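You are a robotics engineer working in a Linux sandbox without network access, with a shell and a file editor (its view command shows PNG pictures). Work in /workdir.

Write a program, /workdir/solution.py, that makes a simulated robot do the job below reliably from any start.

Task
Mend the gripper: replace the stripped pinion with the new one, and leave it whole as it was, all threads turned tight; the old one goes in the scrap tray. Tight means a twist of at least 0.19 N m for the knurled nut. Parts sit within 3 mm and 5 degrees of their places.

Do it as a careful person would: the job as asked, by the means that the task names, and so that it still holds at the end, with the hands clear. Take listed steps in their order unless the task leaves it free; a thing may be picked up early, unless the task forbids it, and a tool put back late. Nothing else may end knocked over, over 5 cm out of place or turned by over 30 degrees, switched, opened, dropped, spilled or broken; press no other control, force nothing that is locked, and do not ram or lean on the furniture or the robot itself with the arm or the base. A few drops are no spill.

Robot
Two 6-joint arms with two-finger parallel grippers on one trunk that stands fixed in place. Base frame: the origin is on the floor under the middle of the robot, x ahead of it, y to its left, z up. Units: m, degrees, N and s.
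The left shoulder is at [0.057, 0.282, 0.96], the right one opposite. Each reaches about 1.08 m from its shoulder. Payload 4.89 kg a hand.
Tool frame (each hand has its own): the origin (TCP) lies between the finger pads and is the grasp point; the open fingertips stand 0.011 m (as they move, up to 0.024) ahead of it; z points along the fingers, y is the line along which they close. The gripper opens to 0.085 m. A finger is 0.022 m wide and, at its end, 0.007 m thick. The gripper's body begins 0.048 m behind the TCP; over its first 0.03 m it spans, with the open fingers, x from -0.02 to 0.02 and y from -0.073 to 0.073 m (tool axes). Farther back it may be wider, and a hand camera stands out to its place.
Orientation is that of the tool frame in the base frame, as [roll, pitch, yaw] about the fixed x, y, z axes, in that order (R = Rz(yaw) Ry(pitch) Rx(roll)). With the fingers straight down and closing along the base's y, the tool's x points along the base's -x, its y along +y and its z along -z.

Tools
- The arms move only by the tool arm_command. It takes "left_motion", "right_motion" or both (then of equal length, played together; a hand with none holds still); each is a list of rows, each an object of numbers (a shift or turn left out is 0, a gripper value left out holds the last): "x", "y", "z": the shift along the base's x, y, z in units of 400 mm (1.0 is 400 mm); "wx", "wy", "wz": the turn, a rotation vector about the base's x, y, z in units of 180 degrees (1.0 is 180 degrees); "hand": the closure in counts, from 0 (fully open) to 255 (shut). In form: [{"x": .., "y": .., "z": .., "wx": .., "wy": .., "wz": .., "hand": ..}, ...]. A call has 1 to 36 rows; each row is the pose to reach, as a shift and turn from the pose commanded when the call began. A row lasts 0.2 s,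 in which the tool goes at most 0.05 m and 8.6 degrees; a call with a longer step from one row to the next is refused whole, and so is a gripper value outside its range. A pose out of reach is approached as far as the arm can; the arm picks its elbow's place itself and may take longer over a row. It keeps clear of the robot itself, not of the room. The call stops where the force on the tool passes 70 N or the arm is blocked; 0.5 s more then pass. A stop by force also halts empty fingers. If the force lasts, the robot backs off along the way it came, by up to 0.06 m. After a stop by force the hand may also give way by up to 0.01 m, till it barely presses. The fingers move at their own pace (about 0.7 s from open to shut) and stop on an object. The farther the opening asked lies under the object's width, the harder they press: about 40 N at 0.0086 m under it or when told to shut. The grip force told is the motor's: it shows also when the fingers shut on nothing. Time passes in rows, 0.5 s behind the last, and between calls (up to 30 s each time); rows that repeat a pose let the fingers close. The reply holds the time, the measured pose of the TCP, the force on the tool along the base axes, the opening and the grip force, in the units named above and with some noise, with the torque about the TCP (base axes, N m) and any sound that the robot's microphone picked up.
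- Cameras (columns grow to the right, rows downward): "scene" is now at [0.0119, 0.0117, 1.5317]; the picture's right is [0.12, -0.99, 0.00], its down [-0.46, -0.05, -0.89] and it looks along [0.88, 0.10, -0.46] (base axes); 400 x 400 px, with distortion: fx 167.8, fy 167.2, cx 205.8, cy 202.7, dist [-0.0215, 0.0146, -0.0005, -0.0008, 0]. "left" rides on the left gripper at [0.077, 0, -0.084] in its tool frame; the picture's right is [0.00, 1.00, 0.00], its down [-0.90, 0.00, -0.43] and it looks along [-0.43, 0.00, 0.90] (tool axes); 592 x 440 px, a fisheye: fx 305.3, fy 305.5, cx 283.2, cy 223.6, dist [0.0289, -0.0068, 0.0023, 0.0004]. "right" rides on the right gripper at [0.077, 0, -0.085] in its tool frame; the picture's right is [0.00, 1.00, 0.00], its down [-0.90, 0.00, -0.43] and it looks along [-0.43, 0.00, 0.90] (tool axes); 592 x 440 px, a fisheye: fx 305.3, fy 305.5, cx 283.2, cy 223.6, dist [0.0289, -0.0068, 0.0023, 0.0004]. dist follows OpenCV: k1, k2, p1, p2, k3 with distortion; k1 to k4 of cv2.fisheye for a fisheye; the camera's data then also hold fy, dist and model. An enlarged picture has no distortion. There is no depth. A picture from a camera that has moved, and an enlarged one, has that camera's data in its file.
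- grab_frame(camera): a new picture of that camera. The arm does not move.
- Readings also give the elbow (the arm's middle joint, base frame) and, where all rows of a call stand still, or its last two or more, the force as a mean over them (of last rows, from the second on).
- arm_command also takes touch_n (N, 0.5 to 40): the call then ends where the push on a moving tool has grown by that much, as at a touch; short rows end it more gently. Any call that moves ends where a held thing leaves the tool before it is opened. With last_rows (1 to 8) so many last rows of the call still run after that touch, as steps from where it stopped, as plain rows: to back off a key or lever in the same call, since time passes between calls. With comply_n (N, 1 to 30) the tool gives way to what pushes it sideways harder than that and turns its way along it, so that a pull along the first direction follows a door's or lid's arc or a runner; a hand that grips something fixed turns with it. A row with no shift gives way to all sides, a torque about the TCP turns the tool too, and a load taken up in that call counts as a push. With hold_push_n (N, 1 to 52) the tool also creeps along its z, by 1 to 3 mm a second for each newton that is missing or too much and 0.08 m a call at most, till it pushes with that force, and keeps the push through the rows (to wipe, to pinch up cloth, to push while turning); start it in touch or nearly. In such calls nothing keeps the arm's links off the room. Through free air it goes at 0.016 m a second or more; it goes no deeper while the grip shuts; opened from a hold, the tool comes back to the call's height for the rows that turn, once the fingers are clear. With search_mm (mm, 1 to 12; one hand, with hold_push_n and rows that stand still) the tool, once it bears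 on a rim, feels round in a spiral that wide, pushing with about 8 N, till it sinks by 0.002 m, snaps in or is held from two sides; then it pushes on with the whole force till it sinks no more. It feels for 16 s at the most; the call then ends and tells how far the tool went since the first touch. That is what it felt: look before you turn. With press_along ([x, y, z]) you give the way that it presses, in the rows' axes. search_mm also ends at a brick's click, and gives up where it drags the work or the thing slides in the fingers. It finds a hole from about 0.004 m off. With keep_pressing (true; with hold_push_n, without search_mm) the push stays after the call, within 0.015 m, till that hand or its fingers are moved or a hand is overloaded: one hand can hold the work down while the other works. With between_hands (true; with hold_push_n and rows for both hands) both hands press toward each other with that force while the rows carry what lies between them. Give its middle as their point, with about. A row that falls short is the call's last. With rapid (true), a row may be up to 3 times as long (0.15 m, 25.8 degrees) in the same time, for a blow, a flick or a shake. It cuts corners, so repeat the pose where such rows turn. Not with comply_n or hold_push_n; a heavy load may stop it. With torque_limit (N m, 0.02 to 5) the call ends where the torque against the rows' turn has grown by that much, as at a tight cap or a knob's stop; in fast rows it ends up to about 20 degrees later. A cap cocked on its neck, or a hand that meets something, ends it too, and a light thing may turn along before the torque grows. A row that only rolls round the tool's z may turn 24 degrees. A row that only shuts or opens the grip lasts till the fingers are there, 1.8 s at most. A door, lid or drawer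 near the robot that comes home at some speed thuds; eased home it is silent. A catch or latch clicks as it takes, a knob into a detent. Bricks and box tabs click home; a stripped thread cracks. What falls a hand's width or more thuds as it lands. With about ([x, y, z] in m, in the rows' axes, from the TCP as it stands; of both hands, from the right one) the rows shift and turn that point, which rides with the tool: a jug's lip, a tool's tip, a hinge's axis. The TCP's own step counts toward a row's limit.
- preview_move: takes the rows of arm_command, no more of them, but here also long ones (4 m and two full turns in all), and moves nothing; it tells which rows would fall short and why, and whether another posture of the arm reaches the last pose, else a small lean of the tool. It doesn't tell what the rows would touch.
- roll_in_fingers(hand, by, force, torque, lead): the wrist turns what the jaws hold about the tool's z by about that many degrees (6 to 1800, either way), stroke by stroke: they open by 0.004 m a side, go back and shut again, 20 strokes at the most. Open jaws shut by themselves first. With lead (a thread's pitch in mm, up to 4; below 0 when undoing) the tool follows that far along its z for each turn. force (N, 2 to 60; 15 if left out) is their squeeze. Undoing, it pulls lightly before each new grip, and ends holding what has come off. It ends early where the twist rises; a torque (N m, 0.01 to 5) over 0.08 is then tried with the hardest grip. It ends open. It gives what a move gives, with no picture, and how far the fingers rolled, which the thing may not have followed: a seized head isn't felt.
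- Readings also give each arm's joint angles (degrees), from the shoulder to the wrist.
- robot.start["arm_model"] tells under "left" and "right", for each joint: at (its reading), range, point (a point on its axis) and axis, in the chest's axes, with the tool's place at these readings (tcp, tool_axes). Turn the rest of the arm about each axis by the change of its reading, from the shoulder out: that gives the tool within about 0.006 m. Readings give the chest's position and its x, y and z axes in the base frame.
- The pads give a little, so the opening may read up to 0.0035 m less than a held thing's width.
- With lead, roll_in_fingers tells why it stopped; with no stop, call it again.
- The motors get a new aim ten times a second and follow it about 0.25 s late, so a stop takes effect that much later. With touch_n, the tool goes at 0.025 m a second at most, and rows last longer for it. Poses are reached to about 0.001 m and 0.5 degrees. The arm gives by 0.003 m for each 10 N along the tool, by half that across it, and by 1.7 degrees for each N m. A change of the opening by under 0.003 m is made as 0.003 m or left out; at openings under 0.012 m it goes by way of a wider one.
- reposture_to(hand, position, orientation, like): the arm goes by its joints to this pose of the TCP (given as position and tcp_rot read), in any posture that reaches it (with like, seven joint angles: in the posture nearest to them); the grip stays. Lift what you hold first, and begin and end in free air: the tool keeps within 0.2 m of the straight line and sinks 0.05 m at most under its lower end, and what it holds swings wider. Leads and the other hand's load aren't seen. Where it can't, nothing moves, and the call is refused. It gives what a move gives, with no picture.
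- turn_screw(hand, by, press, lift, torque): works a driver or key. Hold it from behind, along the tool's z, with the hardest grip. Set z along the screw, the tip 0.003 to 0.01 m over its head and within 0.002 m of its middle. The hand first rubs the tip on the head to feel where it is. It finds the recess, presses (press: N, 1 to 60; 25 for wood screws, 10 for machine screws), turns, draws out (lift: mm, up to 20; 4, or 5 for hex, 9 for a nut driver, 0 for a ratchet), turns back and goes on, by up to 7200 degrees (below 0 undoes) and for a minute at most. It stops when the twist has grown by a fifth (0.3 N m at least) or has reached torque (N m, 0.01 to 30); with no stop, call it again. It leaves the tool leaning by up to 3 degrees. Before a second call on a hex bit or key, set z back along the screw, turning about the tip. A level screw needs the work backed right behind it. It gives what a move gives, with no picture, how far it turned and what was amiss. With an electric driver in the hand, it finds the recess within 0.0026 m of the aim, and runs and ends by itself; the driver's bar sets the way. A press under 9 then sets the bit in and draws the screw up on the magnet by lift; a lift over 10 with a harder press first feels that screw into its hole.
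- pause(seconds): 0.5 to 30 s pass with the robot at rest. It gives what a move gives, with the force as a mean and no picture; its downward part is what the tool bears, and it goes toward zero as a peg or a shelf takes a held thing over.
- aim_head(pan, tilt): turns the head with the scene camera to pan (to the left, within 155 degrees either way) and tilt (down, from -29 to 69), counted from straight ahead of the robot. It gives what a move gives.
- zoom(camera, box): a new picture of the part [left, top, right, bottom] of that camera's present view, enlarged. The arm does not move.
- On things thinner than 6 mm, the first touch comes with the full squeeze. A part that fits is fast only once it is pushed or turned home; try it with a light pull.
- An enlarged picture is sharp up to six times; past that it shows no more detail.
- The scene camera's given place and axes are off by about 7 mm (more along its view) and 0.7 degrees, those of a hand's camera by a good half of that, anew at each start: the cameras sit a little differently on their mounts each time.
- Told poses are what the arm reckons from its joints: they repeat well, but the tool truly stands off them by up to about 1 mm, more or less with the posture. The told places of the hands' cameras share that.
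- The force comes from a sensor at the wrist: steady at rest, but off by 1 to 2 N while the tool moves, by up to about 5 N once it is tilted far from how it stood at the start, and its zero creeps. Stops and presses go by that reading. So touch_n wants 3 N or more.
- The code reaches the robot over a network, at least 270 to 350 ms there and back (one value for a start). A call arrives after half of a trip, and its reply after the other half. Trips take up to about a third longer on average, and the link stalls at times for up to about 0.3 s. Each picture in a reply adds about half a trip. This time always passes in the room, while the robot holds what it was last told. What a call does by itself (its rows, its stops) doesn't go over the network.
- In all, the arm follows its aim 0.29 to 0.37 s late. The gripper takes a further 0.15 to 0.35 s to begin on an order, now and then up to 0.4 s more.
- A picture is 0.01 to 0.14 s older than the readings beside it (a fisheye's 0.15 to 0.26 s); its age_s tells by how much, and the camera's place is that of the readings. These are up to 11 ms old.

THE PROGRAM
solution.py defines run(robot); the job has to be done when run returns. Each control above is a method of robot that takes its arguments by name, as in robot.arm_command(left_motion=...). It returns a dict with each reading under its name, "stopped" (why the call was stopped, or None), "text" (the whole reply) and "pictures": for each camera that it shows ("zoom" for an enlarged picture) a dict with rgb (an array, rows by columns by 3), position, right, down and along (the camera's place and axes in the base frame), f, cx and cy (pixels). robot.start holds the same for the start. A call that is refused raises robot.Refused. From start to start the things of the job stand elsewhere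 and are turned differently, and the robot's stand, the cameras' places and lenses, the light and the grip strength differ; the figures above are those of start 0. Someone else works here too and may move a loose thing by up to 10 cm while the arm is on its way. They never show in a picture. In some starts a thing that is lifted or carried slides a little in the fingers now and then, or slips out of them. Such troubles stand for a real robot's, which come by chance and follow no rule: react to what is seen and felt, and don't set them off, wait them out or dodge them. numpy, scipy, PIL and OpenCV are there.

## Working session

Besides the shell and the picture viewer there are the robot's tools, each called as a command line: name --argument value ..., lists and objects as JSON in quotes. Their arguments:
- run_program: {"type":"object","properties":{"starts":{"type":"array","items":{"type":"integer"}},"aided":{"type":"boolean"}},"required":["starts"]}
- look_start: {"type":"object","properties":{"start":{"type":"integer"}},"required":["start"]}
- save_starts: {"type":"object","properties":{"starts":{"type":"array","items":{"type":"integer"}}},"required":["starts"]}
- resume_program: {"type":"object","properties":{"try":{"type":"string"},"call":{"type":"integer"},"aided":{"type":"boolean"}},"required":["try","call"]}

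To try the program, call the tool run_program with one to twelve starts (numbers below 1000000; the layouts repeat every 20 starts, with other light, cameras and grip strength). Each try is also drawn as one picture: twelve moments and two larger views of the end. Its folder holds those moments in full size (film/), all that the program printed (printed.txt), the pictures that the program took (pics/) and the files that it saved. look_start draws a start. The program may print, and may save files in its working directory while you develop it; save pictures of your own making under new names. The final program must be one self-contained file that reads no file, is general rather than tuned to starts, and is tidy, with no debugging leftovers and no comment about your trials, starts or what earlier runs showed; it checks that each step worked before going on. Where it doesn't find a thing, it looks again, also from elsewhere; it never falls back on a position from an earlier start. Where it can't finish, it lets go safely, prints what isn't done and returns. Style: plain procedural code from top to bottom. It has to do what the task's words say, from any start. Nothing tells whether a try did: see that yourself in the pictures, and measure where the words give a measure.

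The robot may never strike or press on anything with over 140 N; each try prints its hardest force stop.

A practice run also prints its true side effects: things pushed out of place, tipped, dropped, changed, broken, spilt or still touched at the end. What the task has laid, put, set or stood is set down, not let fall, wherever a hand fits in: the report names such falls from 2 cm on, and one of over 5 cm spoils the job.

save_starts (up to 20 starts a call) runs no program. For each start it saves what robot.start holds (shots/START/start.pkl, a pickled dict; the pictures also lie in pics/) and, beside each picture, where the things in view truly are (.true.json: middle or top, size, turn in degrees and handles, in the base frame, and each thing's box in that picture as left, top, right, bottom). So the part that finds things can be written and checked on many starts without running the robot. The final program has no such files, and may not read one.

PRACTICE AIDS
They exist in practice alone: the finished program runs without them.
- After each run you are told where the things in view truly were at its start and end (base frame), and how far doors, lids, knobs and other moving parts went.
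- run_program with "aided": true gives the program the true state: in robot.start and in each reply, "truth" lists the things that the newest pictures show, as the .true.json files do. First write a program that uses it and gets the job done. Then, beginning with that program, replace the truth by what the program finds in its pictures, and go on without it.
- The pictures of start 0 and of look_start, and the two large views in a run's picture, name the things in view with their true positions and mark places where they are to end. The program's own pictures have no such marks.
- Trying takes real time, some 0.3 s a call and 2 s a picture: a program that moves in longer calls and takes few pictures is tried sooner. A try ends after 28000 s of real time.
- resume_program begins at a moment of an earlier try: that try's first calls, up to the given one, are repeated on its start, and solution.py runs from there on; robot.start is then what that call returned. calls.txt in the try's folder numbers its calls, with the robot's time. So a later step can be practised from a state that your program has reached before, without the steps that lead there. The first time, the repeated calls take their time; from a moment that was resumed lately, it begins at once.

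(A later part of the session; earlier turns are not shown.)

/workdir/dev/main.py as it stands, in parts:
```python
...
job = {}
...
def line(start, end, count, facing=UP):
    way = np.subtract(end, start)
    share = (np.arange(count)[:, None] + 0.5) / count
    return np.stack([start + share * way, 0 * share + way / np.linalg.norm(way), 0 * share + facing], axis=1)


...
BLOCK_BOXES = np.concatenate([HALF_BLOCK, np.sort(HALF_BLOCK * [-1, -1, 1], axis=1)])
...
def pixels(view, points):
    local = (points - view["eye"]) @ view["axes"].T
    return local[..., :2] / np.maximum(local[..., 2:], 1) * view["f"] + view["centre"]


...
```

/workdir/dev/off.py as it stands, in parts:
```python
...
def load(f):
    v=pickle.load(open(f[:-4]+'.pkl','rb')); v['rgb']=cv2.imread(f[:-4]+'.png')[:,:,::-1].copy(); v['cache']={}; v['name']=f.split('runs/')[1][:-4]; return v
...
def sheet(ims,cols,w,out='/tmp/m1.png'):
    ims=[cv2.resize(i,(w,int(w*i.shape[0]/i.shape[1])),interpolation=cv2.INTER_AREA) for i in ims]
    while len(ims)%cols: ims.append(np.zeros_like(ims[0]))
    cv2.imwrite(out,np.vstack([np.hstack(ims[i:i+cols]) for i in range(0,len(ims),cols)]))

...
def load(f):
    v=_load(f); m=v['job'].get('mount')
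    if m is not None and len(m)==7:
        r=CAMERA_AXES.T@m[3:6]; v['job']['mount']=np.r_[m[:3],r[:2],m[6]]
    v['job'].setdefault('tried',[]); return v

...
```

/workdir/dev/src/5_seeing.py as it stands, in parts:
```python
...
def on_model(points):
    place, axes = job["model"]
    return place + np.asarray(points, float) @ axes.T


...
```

View /workdir/runs/040_start256/film.png

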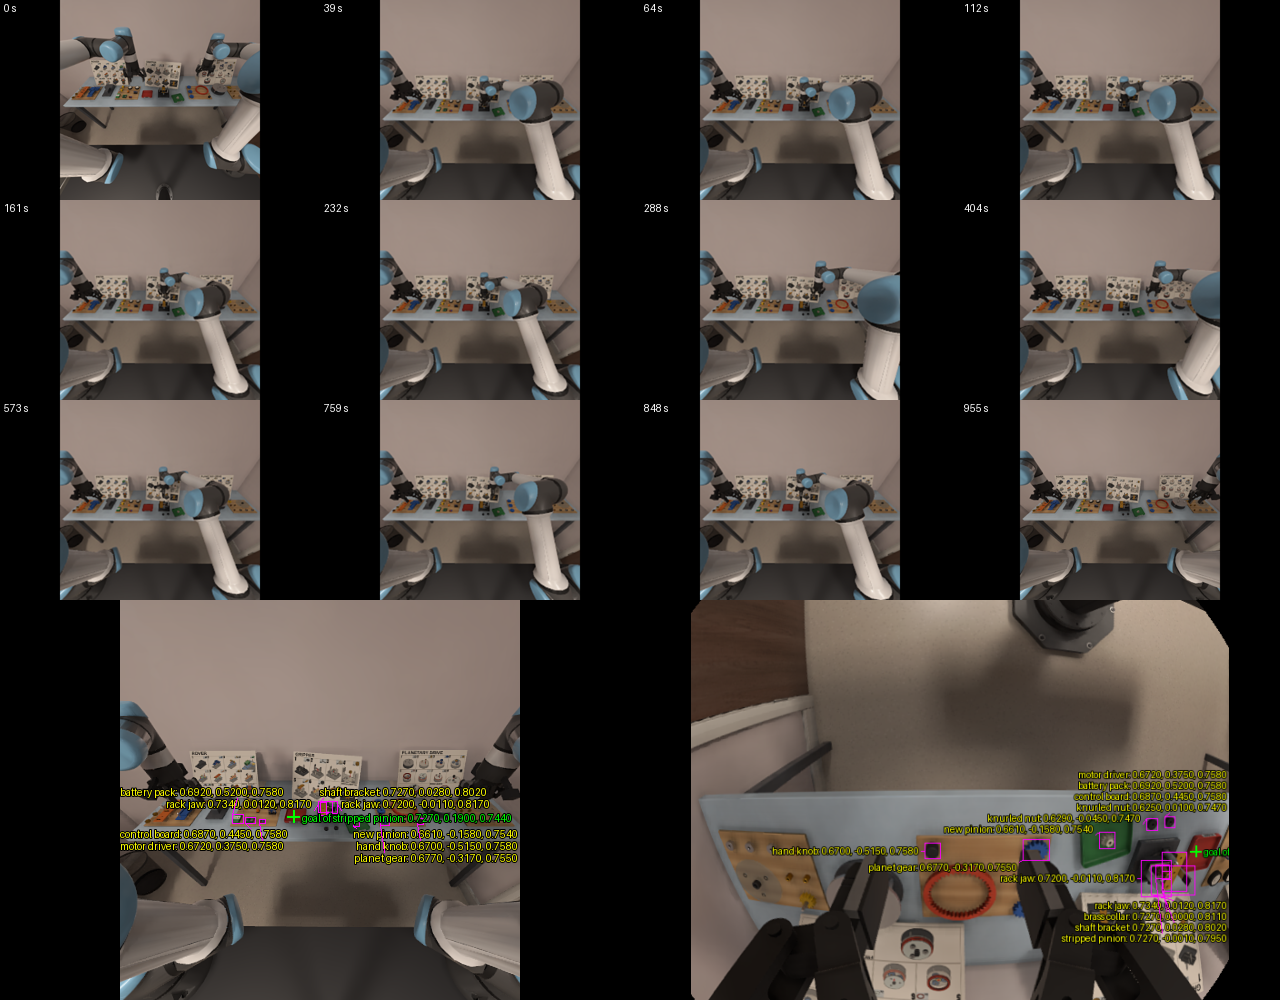

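```bash
cd /workdir/runs/040_start256; ls | head -100 | tr '\n' ' '; echo; grep -n "bring(bracket" log.txt; awk '/> bring\(bracket/{f=1} f' log.txt | cut -c1-230 | head -90
```

```text
calls.txt film film.png log.txt pics printed.txt solution.py v001_head_guesses.pkl v001_head_guesses.png v002_survey.pkl v002_survey.png v003_survey.pkl v003_survey.png v004_survey.pkl v004_survey.png v005_survey.pkl v005_survey.png v006_survey.pkl v006_survey.png v007_survey.pkl v007_survey.png v008_view_model.pkl v008_view_model.png v009_park.pkl v009_park.png v010_view_model.pkl v010_view_model.png v011_park.pkl v011_park.png v012_view_model.pkl v012_view_model.png v013_view_model.pkl v013_view_model.png v014_seen_on_peg.pkl v014_seen_on_peg.png v015_search.pkl v015_search.png v016_search.pkl v016_search.png v017_search.pkl v017_search.png v018_examine.pkl v018_examine.png v019_examine.pkl v019_examine.png v020_examine.pkl v020_examine.png v021_view_model.pkl v021_view_model.png v022_seen_on_peg.pkl v022_seen_on_peg.png v023_search.pkl v023_search.png v024_search.pkl v024_search.png v025_search.pkl v025_search.png v026_examine.pkl v026_examine.png v027_examine.pkl v027_examine.png v028_examine.pkl v028_examine.png v029_view_model.pkl v029_view_model.png v030_seen_on_peg.pkl v030_seen_on_peg.png v031_search.pkl v031_search.png v032_search.pkl v032_search.png v033_search.pkl v033_search.png v034_examine.pkl v034_examine.png v035_examine.pkl v035_examine.png v036_examine.pkl v036_examine.png v037_search.pkl v037_search.png v038_search.pkl v038_search.png v039_search.pkl v039_search.png v040_examine.pkl v040_examine.png v041_examine.pkl v041_examine.png v042_examine.pkl v042_examine.png v043_view_model.pkl v043_view_model.png v044_seen_on_peg.pkl v044_seen_on_peg.png v045_search.pkl v045_search.png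 v046_search.pkl v046_search.png v047_search.pkl 
138: 269.2 > bring(bracket,park)
 269.2 > bring(bracket,park)
 269.2  > pick_up(bracket)
 269.2   > view_model((0,0,77),0)
 271.0    . rise 4 [623.9, 9.7, 874.5] e [-0.2, -0.4, -0.3] R(0.3,0.1) j6 -26 F [0.1, 0.0, -0.8] Tz -0.02 w 35.2 g 0.1  
 272.7    . travel 4 [726.9, -0.3, 874.4] e [0.2, -0.6, -0.4] R(0.3,0.1) j6 -22 F [-0.2, -0.1, 0.0] Tz -0.01 w 35.2 g 0.0  
 272.7    LOOK v012_view_model
 272.7    < locate(v012_view_model,arr(107, 3, 3),(([726.67,0.3,739.8],R(-1.6,0.0)),([726.67,0.3,739.8],R(-0.6,0.0)),([726.67,0.3,739.8],R(0.4,0.0)),([726.67,0.3,739.8],R(1.4,0.0)),..5),5) = ([726.33,0.72,739.8],R(0.5,0.0),0.925)
 272.7   > straddle(bracket,(([726.33,0.72,819.3],R(0.5,0.0),31.8)))
 275.5    . straddle 4 [726.3, 0.6, 840.8] e [0.0, -0.2, -0.5] R(0.3,0.1) j6 -22 F [0.1, 0.3, 0.4] Tz 0.01 w 42.0 g 0.0  
 277.6    . straddle 6 [726.9, 0.9, 819.1] e [0.6, 0.1, -0.2] R(0.3,0.1) j6 -22 F [0.2, -0.3, 0.3] Tz 0.01 w 42.0 g 0.1  
 279.4    . squeeze 2 [726.9, 0.9, 819.2] e [0.6, 0.1, -0.1] R(0.3,0.1) j6 -22 F [0.24, -0.47, 0.23] Tz 0.02 w 32.0 g 24.5  
 281.3   . lift 5 [726.6, 0.6, 836.6] e [0.3, -0.2, -0.2] R(0.3,0.1) j6 -22 F [0.1, 0.1, -1.0] Tz -0.02 w 32.0 g 24.6  
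 282.8   . rise 2 [727.0, 0.8, 874.8] e [0.6, 0.1, 0.0] R(0.3,0.3) j6 -22 F [0.4, 0.1, -0.6] Tz 0.0 w 26.4 g 0.1 stopped in row 2 (right hand): the held thing left the tool; the commanded pose is now the measured one 
 282.8  ! pick_up the bracket slipped out of the fingers
 282.8  > recover()
 284.0   . recover 1 [726.9, 0.8, 874.6] e [-0.1, 0.0, -0.2] R(0.3,0.3) j6 -22 F [0.31, -0.01, -0.4] Tz -0.01 w 37.2 g 0.0  
 284.0  > find(bracket)
 284.0   > seen_on_peg(bracket)
 284.0    > view_model((0,0,77),0)
 285.3     . travel 2 [725.7, 0.6, 874.6] e [-0.7, -0.1, -0.2] R(0.3,0.3) j6 -22 F [0.4, -0.2, -0.4] Tz -0.01 w 37.2 g 0.0  
 285.3     LOOK v013_view_model
 285.3     < locate(v013_view_model,arr(107, 3, 3),(([726.33,0.72,739.8],R(-1.5,0.0)),([726.33,0.72,739.8],R(-0.5,0.0)),([726.33,0.72,739.8],R(0.5,0.0)),([726.33,0.72,739.8],R(1.5,0.0)),..5),5) = ([726.34,0.51,739.8],R(0.5,0.0),0.
 285.3    LOOK v014_seen_on_peg
 285.3    < locate(v014_seen_on_peg,arr(250, 3, 3),(([726.34,0.51,816.8],R(-0.5,0.0)),([726.34,0.51,816.8],R(0.5,0.0)),([726.34,0.51,816.8],R(1.5,0.0)),([726.34,0.51,818.3],R(-0.5,0.0)),..30),1.2) = ([725.22,2.19,819.8],R(2.0,0.0)
 285.3   < seen_on_peg = False
 285.3   > search(bracket)
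 288.4    . travel 6 [657.3, -119.4, 969.7] e [-0.1, 0.3, -0.1] R(0.3,0.2) j6 -15 F [0.4, 0.0, -0.1] Tz 0.0 w 37.2 g 0.0  
 288.4    LOOK v015_search
 290.6    . travel 4 [655.9, 0.6, 970.4] e [-0.5, 0.2, 0.6] R(0.3,0.2) j6 -24 F [0.2, -0.7, 0.0] Tz 0.0 w 37.2 g 0.0  
 290.6    LOOK v016_search
 292.8    . travel 4 [654.8, 120.5, 969.3] e [-0.5, 0.1, -0.5] R(0.3,0.2) j6 -32 F [0.1, -0.6, 0.2] Tz 0.02 w 37.2 g 0.1  
 292.8    LOOK v017_search
 292.8    < patches((v015_search,v016_search,v017_search),bracket,[726.34,0.51,816.8]) = ([730.09,28.54,786.3])
 292.8    > examine(bracket,[730.09,28.54,786.3])
 297.4     . travel 13 [729.5, 29.0, 884.5] e [-0.6, 0.4, -0.3] R(90.3,0.3) j6 66 F [-0.1, 0.3, 0.3] Tz 0.01 w 59.2 g 0.0  
 297.4     LOOK v018_examine
 301.4     . travel 13 [729.7, 28.1, 884.6] e [-0.4, -0.4, -0.2] R(0.3,0.2) j6 -24 F [0.1, -0.1, -0.1] Tz 0.01 w 59.2 g 0.0  
 301.4     LOOK v019_examine
 305.4     . travel 13 [730.0, 28.5, 885.1] e [-0.1, -0.0, 0.3] R(-89.7,0.2) j6 -114 F [0.6, -0.1, -0.2] Tz -0.01 w 59.2 g 0.2  
 305.4     LOOK v020_examine
 305.4      < floor_under(v019_examine,[730.09,28.54,786.3]) = 0
 305.4     < judge((v018_examine,v019_examine,v020_examine),bracket,[730.09,28.54,786.3]) = (0.279,[727.29,28.14,804.3],R(0.0,5.5))
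 305.4    < examine = (0.279,[727.29,28.14,804.3],R(0.0,5.5))
 305.4   < search = ([727.29,28.14,804.3],R(0.0,5.5))
 305.4   > stand_up(bracket,[727.29,28.14,804.3],R(0.0,5.5))
 305.4    ! usable there is no room to grip the bracket
 305.4   ! stand_up there is no room to grip the bracket
 305.4  ! find there is no room to grip the bracket
 305.4  > recover()
 320.1   . recover 1 [730.0, 28.5, 885.2] e [-0.1, -0.0, 0.4] R(-89.6,0.2) j6 -114 F [0.32, -0.2, -0.16] Tz -0.01 w 59.2 g 0.1  
 320.1  > find(bracket)
 320.1   > seen_on_peg(bracket)
 320.1    > view_model((0,0,77),0)
 323.6     . travel 13 [726.1, 0.6, 874.6] e [-0.2, 0.1, -0.2] R(0.3,0.2) j6 -22 F [0.3, 0.0, 0.3] Tz 0.0 w 59.2 g 0.0  
 323.6     LOOK v021_view_model
 323.6     < locate(v021_view_model,arr(107, 3, 3),(([726.34,0.51,739.8],R(-1.5,0.0)),([726.34,0.51,739.8],R(-0.5,0.0)),([726.34,0.51,739.8],R(0.5,0.0)),([726.34,0.51,739.8],R(1.5,0.0)),..5),5) = ([726.35,0.57,739.8],R(0.5,0.0),0.
 323.6    LOOK v022_seen_on_peg
 323.6    < locate(v022_seen_on_peg,arr(250, 3, 3),(([726.35,0.57,816.8],R(-0.5,0.0)),([726.35,0.57,816.8],R(0.5,0.0)),([726.35,0.57,816.8],R(1.5,0.0)),([726.35,0.57,818.3],R(-0.5,0.0)),..30),1.2) = ([725.07,2.15,819.8],R(2.0,0.0)
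 323.6   < seen_on_peg = False
 323.6   > search(bracket)
 326.7    . travel 6 [657.5, -119.8, 969.9] e [0.0, -0.2, 0.1] R(-0.2,0.0) j6 -15 F [0.7, 0.3, -0.2] Tz 0.0 w 59.2 g 0.0  
 326.7    LOOK v023_search
 328.9    . travel 4 [656.1, 0.9, 970.1] e [-0.3, 0.5, 0.3] R(-0.2,0.1) j6 -25 F [0.1, -0.3, -0.2] Tz -0.01 w 59.2 g 0.0  
 328.9    LOOK v024_search
 331.1    . travel 4 [654.5, 120.5, 969.4] e [-0.8, 0.1, -0.4] R(-0.2,0.1) j6 -33 F [0.5, -0.3, -0.1] Tz 0.02 w 59.2 g 0.1  
 331.1    LOOK v025_search
 331.1    < patches((v023_search,v024_search,v025_search),bracket,[726.35,0.57,816.8]) = ([728.09,28.59,786.3])
 331.1    > examine(bracket,[728.09,28.59,786.3])
 335.7     . travel 13 [728.1, 28.4, 884.9] e [0.0, -0.2, 0.1] R(90.6,0.2) j6 66 F [-0.2, 0.2, 0.3] Tz 0.01 w 59.2 g 0.0  
 335.7     LOOK v026_examine
 339.7     . travel 13 [727.8, 28.5, 884.8] e [-0.3, -0.1, 0.0] R(0.3,0.2) j6 -24 F [0.2, 0.6, 0.6] Tz 0.02 w 59.2 g 0.1  
 339.7     LOOK v027_examine
 343.7     . travel 13 [727.7, 28.3, 884.8] e [-0.4, -0.2, 0.0] R(-89.4,0.1) j6 -114 F [0.3, 0.3, 0.4] Tz 0.0 w 59.2 g 0.1  
 343.7     LOOK v028_examine
 343.7      < floor_under(v027_examine,[728.09,28.59,786.3]) = 0
 343.7     < judge((v026_examine,v027_examine,v028_examine),bracket,[728.09,28.59,786.3]) = (0.357,[726.29,28.59,808.3],R(0.0,0.5))
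 343.7    < examine = (0.25,[726.29,28.59,808.3],R(0.0,0.5))
 343.7   < search = ([726.29,28.59,808.3],R(0.0,0.5))
 343.7   > stand_up(bracket,[726.29,28.59,808.3],R(0.0,0.5))
 343.7    ! usable there is no room to grip the bracket
 343.7   ! stand_up there is no room to grip the bracket
 343.7  ! find there is no room to grip the bracket
 343.7  > recover()
 359.5   . recover 1 [727.7, 28.3, 884.8] e [-0.4, -0.2, 0.0] R(-89.4,0.1) j6 -114 F [0.14, 0.32, 0.39] Tz 0.01 w 59.2 g 0.0  
 359.5  > find(bracket)
 359.5   > seen_on_peg(bracket)
 359.5    > view_model((0,0,77),0)
 363.1     . travel 13 [725.7, 0.2, 875.2] e [-0.7, -0.4, 0.4] R(0.5,0.2) j6 -22 F [0.3, 0.4, 0.0] Tz 0.0 w 59.2 g 0.1  
 363.1     LOOK v029_view_model
 363.1     < locate(v029_view_model,arr(106, 3, 3),(([726.35,0.57,739.8],R(-1.5,0.0)),([726.35,0.57,739.8],R(-0.5,0.0)),([726.35,0.57,739.8],R(0.5,0.0)),([726.35,0.57,739.8],R(1.5,0.0)),..5),5) = ([726.32,0.57,739.8],R(0.6,0.0),0.
```

```bash
cd /workdir/runs/040_start256; python3 - <<'E'
import cv2,numpy as np
ims=[cv2.resize(cv2.imread(f'v0{n}.png'),(520,520)) for n in ('13_view_model','14_seen_on_peg','18_examine','19_examine','20_examine','16_search')]
cv2.imwrite('/tmp/m1.png',np.vstack([np.hstack(ims[:3]),np.hstack(ims[3:])]))
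E
cat /workdir/dev/off.py; grep -n "out of reach" log.txt | head; awk '/> bring\(bracket/{f=1} f' log.txt | grep -v "^ *[0-9.]* *\. " | cut -c1-200 | sed -n 75,150p
```

```text
import glob, pickle, sys, os
D=os.path.dirname(os.path.abspath(__file__))
for _f in sorted(glob.glob(D+'/src/[1-9]*.py')): exec(compile(open(_f).read(),_f,'exec'))
GS={0:(877,50),1:(777,50),7:(827,-50),13:(877,-100)}
def old(f):
    p=pickle.load(open(f[:-4]+'.pkl','rb')); rgb=cv2.imread(f[:-4]+'.png')[:,:,::-1].copy()
    t,R=p['tool']; s=int(f.split('start')[1].split('/')[0])
    v={'rgb':rgb,'told f':p['f'],'centre':np.array([p['cx'],p['cy']]),'tip':t*1000+23.6*R[:,2],'hand':R@FLIP,'width':p['width']*1000,'load':(0,0),'cache':{},'truth':p['truth'],'name':f.split('runs/')[1][:-4],'G':np.array([*GS[s],740.]),'s':s}
    return mounted(v,np.zeros(7))
def load(f):
    v=pickle.load(open(f[:-4]+'.pkl','rb')); v['rgb']=cv2.imread(f[:-4]+'.png')[:,:,::-1].copy(); v['cache']={}; v['name']=f.split('runs/')[1][:-4]; return v
def draw(view, edges, up=1):
    im=cv2.resize(view['rgb'][:,:,::-1],None,fx=up,fy=up,interpolation=cv2.INTER_CUBIC).copy()
    uv,n,seen,scale=trace(view,edges); f=match(view,edges,0.5); o=((f[0]-uv)*n).sum(1)
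    for p,w,d in zip(uv[seen],f[2][seen],o[seen]):
        good=w>0.2 and abs(d)<max(0.25*scale,1.2)
        cv2.circle(im,tuple(np.round(((p+0.5)*up-0.5)*16).astype(int)),20,(0,255,0) if good else (0,0,255),-1,cv2.LINE_AA,4)
    return im
def sheet(ims,cols,w,out='/tmp/m1.png'):
    ims=[cv2.resize(i,(w,int(w*i.shape[0]/i.shape[1])),interpolation=cv2.INTER_AREA) for i in ims]
    while len(ims)%cols: ims.append(np.zeros_like(ims[0]))
    cv2.imwrite(out,np.vstack([np.hstack(ims[i:i+cols]) for i in range(0,len(ims),cols)]))

_load=load
def load(f):
    v=_load(f); m=v['job'].get('mount')
    if m is not None and len(m)==7:
        r=CAMERA_AXES.T@m[3:6]; v['job']['mount']=np.r_[m[:3],r[:2],m[6]]
    v['job'].setdefault('tried',[]); return v

import json
def pic(f, width=85.1):
    """a view from a run's pics folder; the hand's pose is rebuilt from the told camera pose"""
    j=json.load(open(f+'.json')); rgb=cv2.imread(f+'.png')[:,:,::-1].copy()
    axes=np.array([j['right'],j['down'],j['along']]); u,_,vt=np.linalg.svd(axes.T@CAMERA_AXES); hand=u@vt
    eye=1000*np.array(j['position'])
    return dict(rgb=rgb,cache={},f=j['f'],centre=np.array([j['cx'],j['cy']]),eye=eye,axes=axes,hand=hand,tip=eye-hand@CAMERA_PLACE,width=width,load=(0,0),name=f,**{'told f':j['f']})
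368: 597.0    ! examine a place is out of reach
369: 597.0   ! search a place is out of reach
370: 597.0  ! find a place is out of reach
468: 767.0    ! examine a place is out of reach
469: 767.0   ! search a place is out of reach
470: 767.0  ! find a place is out of reach
568: 940.0    ! examine a place is out of reach
569: 940.0   ! search a place is out of reach
570: 940.0  ! find a place is out of reach
 375.2     LOOK v034_examine
 379.2     LOOK v035_examine
 383.2     LOOK v036_examine
 383.2      < floor_under(v035_examine,[728.05,28.59,786.3]) = 0
 383.2     < judge((v034_examine,v035_examine,v036_examine),bracket,[728.05,28.59,786.3]) = (0.361,[726.25,28.79,808.5],R(0.0,0.5))
 383.2    < examine = (0.177,[726.25,28.79,808.5],R(0.0,0.5))
 401.7    LOOK v037_search
 403.7    LOOK v038_search
 405.7    LOOK v039_search
 405.7    < patches((v037_search,v038_search,v039_search),bracket,[726.32,0.57,816.8]) = ([724.03,30.55,806.3],[739.77,58.7,776.3])
 405.7    > examine(bracket,[724.03,30.55,806.3])
 410.3     LOOK v040_examine
 414.3     LOOK v041_examine
 418.3     LOOK v042_examine
 418.3      < floor_under(v041_examine,[724.03,30.55,806.3]) = 0
 418.3     < judge((v040_examine,v041_examine,v042_examine),bracket,[724.03,30.55,806.3]) = (0.409,[726.83,28.65,808.1],R(0.0,1.5))
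 418.3    < examine = (0.2,[726.83,28.65,808.1],R(0.0,1.5))
 418.3   < search = ([726.83,28.65,808.1],R(0.0,1.5))
 418.3   > stand_up(bracket,[726.83,28.65,808.1],R(0.0,1.5))
 418.3    ! usable there is no room to grip the bracket
 418.3   ! stand_up there is no room to grip the bracket
 418.3  ! find there is no room to grip the bracket
 418.3  > recover()
 434.3  > find(bracket)
 434.3   > seen_on_peg(bracket)
 434.3    > view_model((0,0,77),0)
 437.8     LOOK v043_view_model
 437.8     < locate(v043_view_model,arr(107, 3, 3),(([726.32,0.57,739.8],R(-1.4,0.0)),([726.32,0.57,739.8],R(-0.4,0.0)),([726.32,0.57,739.8],R(0.6,0.0)),([726.32,0.57,739.8],R(1.6,0.0)),..5),5) = ([72
 437.8    LOOK v044_seen_on_peg
 437.8    < locate(v044_seen_on_peg,arr(250, 3, 3),(([726.47,0.72,816.8],R(-0.5,0.0)),([726.47,0.72,816.8],R(0.5,0.0)),([726.47,0.72,816.8],R(1.5,0.0)),([726.47,0.72,818.3],R(-0.5,0.0)),..30),1.2) = (
 437.8   < seen_on_peg = False
 437.8   > search(bracket)
 440.9    LOOK v045_search
 443.1    LOOK v046_search
 445.3    LOOK v047_search
 445.3    < patches((v045_search,v046_search,v047_search),bracket,[726.47,0.72,816.8]) = ([728.22,28.74,786.3])
 445.3    > examine(bracket,[728.22,28.74,786.3])
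 449.9     LOOK v048_examine
 453.9     LOOK v049_examine
 457.9     LOOK v050_examine
 457.9      < floor_under(v049_examine,[728.22,28.74,786.3]) = 0
 457.9     < judge((v048_examine,v049_examine,v050_examine),bracket,[728.22,28.74,786.3]) = (0.373,[726.42,28.34,808.5],R(0.0,0.5))
 457.9    < examine = (0.128,[726.42,28.34,808.5],R(0.0,0.5))
 474.2    LOOK v051_search
 476.2    LOOK v052_search
 478.2    LOOK v053_search
 478.2    < patches((v051_search,v052_search,v053_search),bracket,[726.47,0.72,816.8]) = ([724.22,28.7,806.3],[739.97,56.85,776.3])
 478.2    > examine(bracket,[724.22,28.7,806.3])
 482.8     LOOK v054_examine
 486.8     LOOK v055_examine
 490.8     LOOK v056_examine
 490.8      < floor_under(v055_examine,[724.22,28.7,806.3]) = 0
 490.8     < judge((v054_examine,v055_examine,v056_examine),bracket,[724.22,28.7,806.3]) = (0.411,[727.02,28.7,808.1],R(0.0,1.5))
 490.8    < examine = (0.141,[727.02,28.7,808.1],R(0.0,1.5))
 490.8    > examine(bracket,[739.97,56.85,776.3])
 507.8     LOOK v057_examine
 511.8     LOOK v058_examine
 515.8     LOOK v059_examine
 515.8      < floor_under(v058_examine,[739.97,56.85,776.3]) = 0
 515.8     < judge((v057_examine,v058_examine,v059_examine),bracket,[739.97,56.85,776.3]) = (0.0841,[725.07,49.35,749.5],R(0.0,0.0))
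 515.8    < examine = (0.0841,[725.07,49.35,749.5],R(0.0,0.0))
 532.0    LOOK v060_search
 534.0    LOOK v061_search
 536.2    LOOK v062_search
 536.2    < patches((v060_search,v061_search,v062_search),bracket,[726.47,0.72,816.8]) = ([732.67,-21.22,746.3],[788.42,7.28,776.3],[823.28,-88.41,826.3],[762.61,429.06,746.3])
 536.2    > examine(bracket,[732.67,-21.22,746.3])
 540.7     LOOK v063_examine
 544.7     LOOK v064_examine
 548.7     LOOK v065_examine
 548.7      < floor_under(v064_examine,[732.67,-21.22,746.3]) = 0
 548.7     < judge((v063_examine,v064_examine,v065_examine),bracket,[732.67,-21.22,746.3]) = (0.00812,[723.27,-17.42,746.7],R(180.0,175.5))
 548.7    < examine = (0.00812,[723.27,-17.42,746.7],R(180.0,175.5))
 548.7    > examine(bracket,[788.42,7.28,776.3])
 564.8     LOOK v066_examine
 568.7     LOOK v067_examine
 572.7     LOOK v068_examine
```

View /tmp/m1.png

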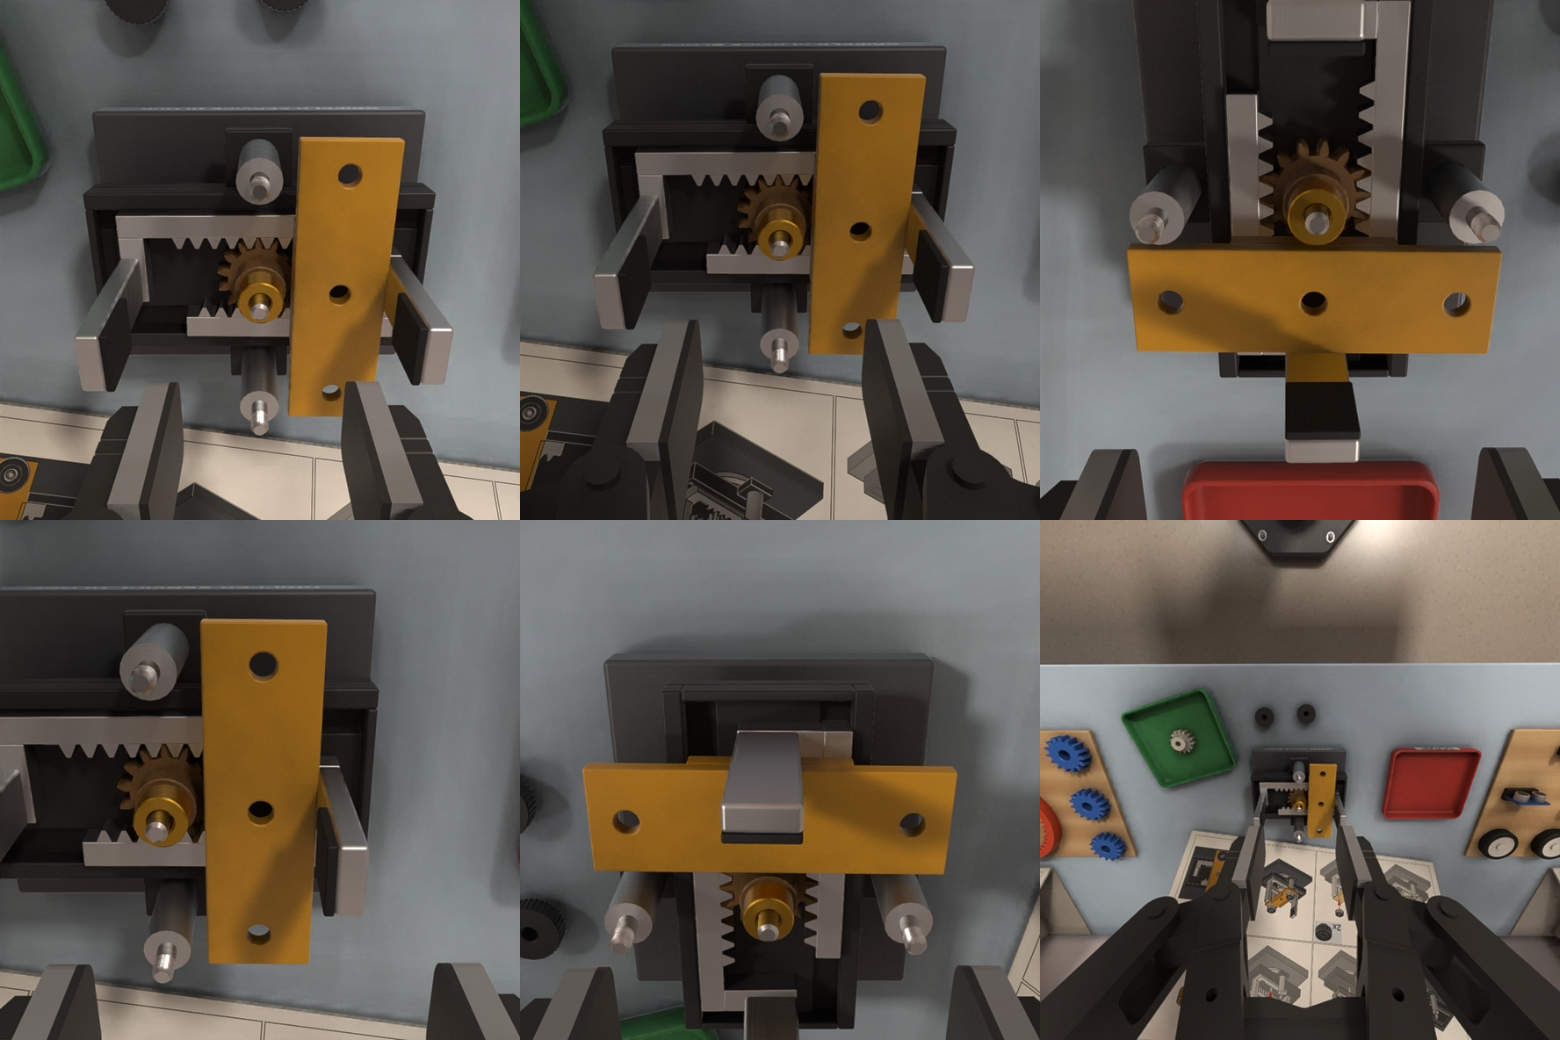

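```bash
cd /workdir/dev; cat > t22.py <<'E'
from off import *
R='/workdir/runs/040_start256/'
ims=[]
for n in ('v014_seen_on_peg','v018_examine','v019_examine','v020_examine'):
    v=load(R+n+'.png'); job.update(v['job'])
    im=cv2.resize(v['rgb'][:,:,::-1],None,fx=2,fy=2,interpolation=cv2.INTER_CUBIC).copy()
    for box in BLOCK_BOXES[[5,11,3,9]]:
        c=np.array(list(product(*box.T)))
        p=(pixels(v,on_model(c))+0.5)*2-0.5
        for i in range(8):
            for j in range(i):
                if (c[i]!=c[j]).sum()==1: cv2.line(im,tuple(p[i].astype(int)),tuple(p[j].astype(int)),(0,255,0),1,cv2.LINE_AA)
    ims.append(im); print(v['rgb'].shape)
sheet(ims,2,800)
E
python3 t22.py; cd ../runs/040_start257; grep -n "locate(v[0-9]*_view_model" log.txt | sed 's/.*\(v[0-9]*_view_model\).* = /\1 /' ; grep -n "bring(" log.txt
```

```text
(592, 592, 3)
(592, 592, 3)
(592, 592, 3)
(592, 592, 3)
v008_view_model ([877.22,49.9,740.0],R(0.0,0.0),0.867)
v010_view_model ([876.78,49.79,740.0],R(0.0,0.0),0.937)
v012_view_model ([876.93,49.84,740.0],R(-0.0,0.0),0.925)
v014_view_model ([876.92,49.84,740.0],R(0.0,0.0),0.798)
v016_view_model ([876.88,49.76,740.0],R(-0.0,0.0),0.837)
v027_view_model ([876.86,49.47,740.0],R(0.1,0.0),0.804)
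v029_view_model ([876.66,49.63,740.0],R(0.0,0.0),0.808)
v033_view_model ([876.72,49.18,740.0],R(-0.2,0.0),0.837)
v035_view_model ([876.89,49.88,740.0],R(-0.1,0.0),0.837)
v038_view_model ([877.45,49.88,740.0],R(-0.0,0.0),0.965)
v040_view_model ([876.84,49.98,740.0],R(-0.0,0.0),0.907)
v043_view_model ([876.86,49.57,740.0],R(-0.0,0.0),0.869)
v046_view_model ([880.67,51.76,740.0],R(-2.7,0.0),0.819)
v050_view_model ([880.06,51.6,740.0],R(-2.7,0.0),0.908)
32:  48.1 > bring(near nut,park)
85: 162.1 > bring(far nut,park)
140: 279.7 > bring(bracket,park)
163: 310.0 > bring(collar,park)
186: 343.6 > bring(old pinion,scrap)
222: 386.5 > bring(new pinion,fit_part)
298: 468.9 > bring(collar,fit_part)
345: 507.6 > bring(bracket,fit_part)
392: 543.5 > bring(far nut,screw_on)
528: 749.9 > bring(near nut,screw_on)
```

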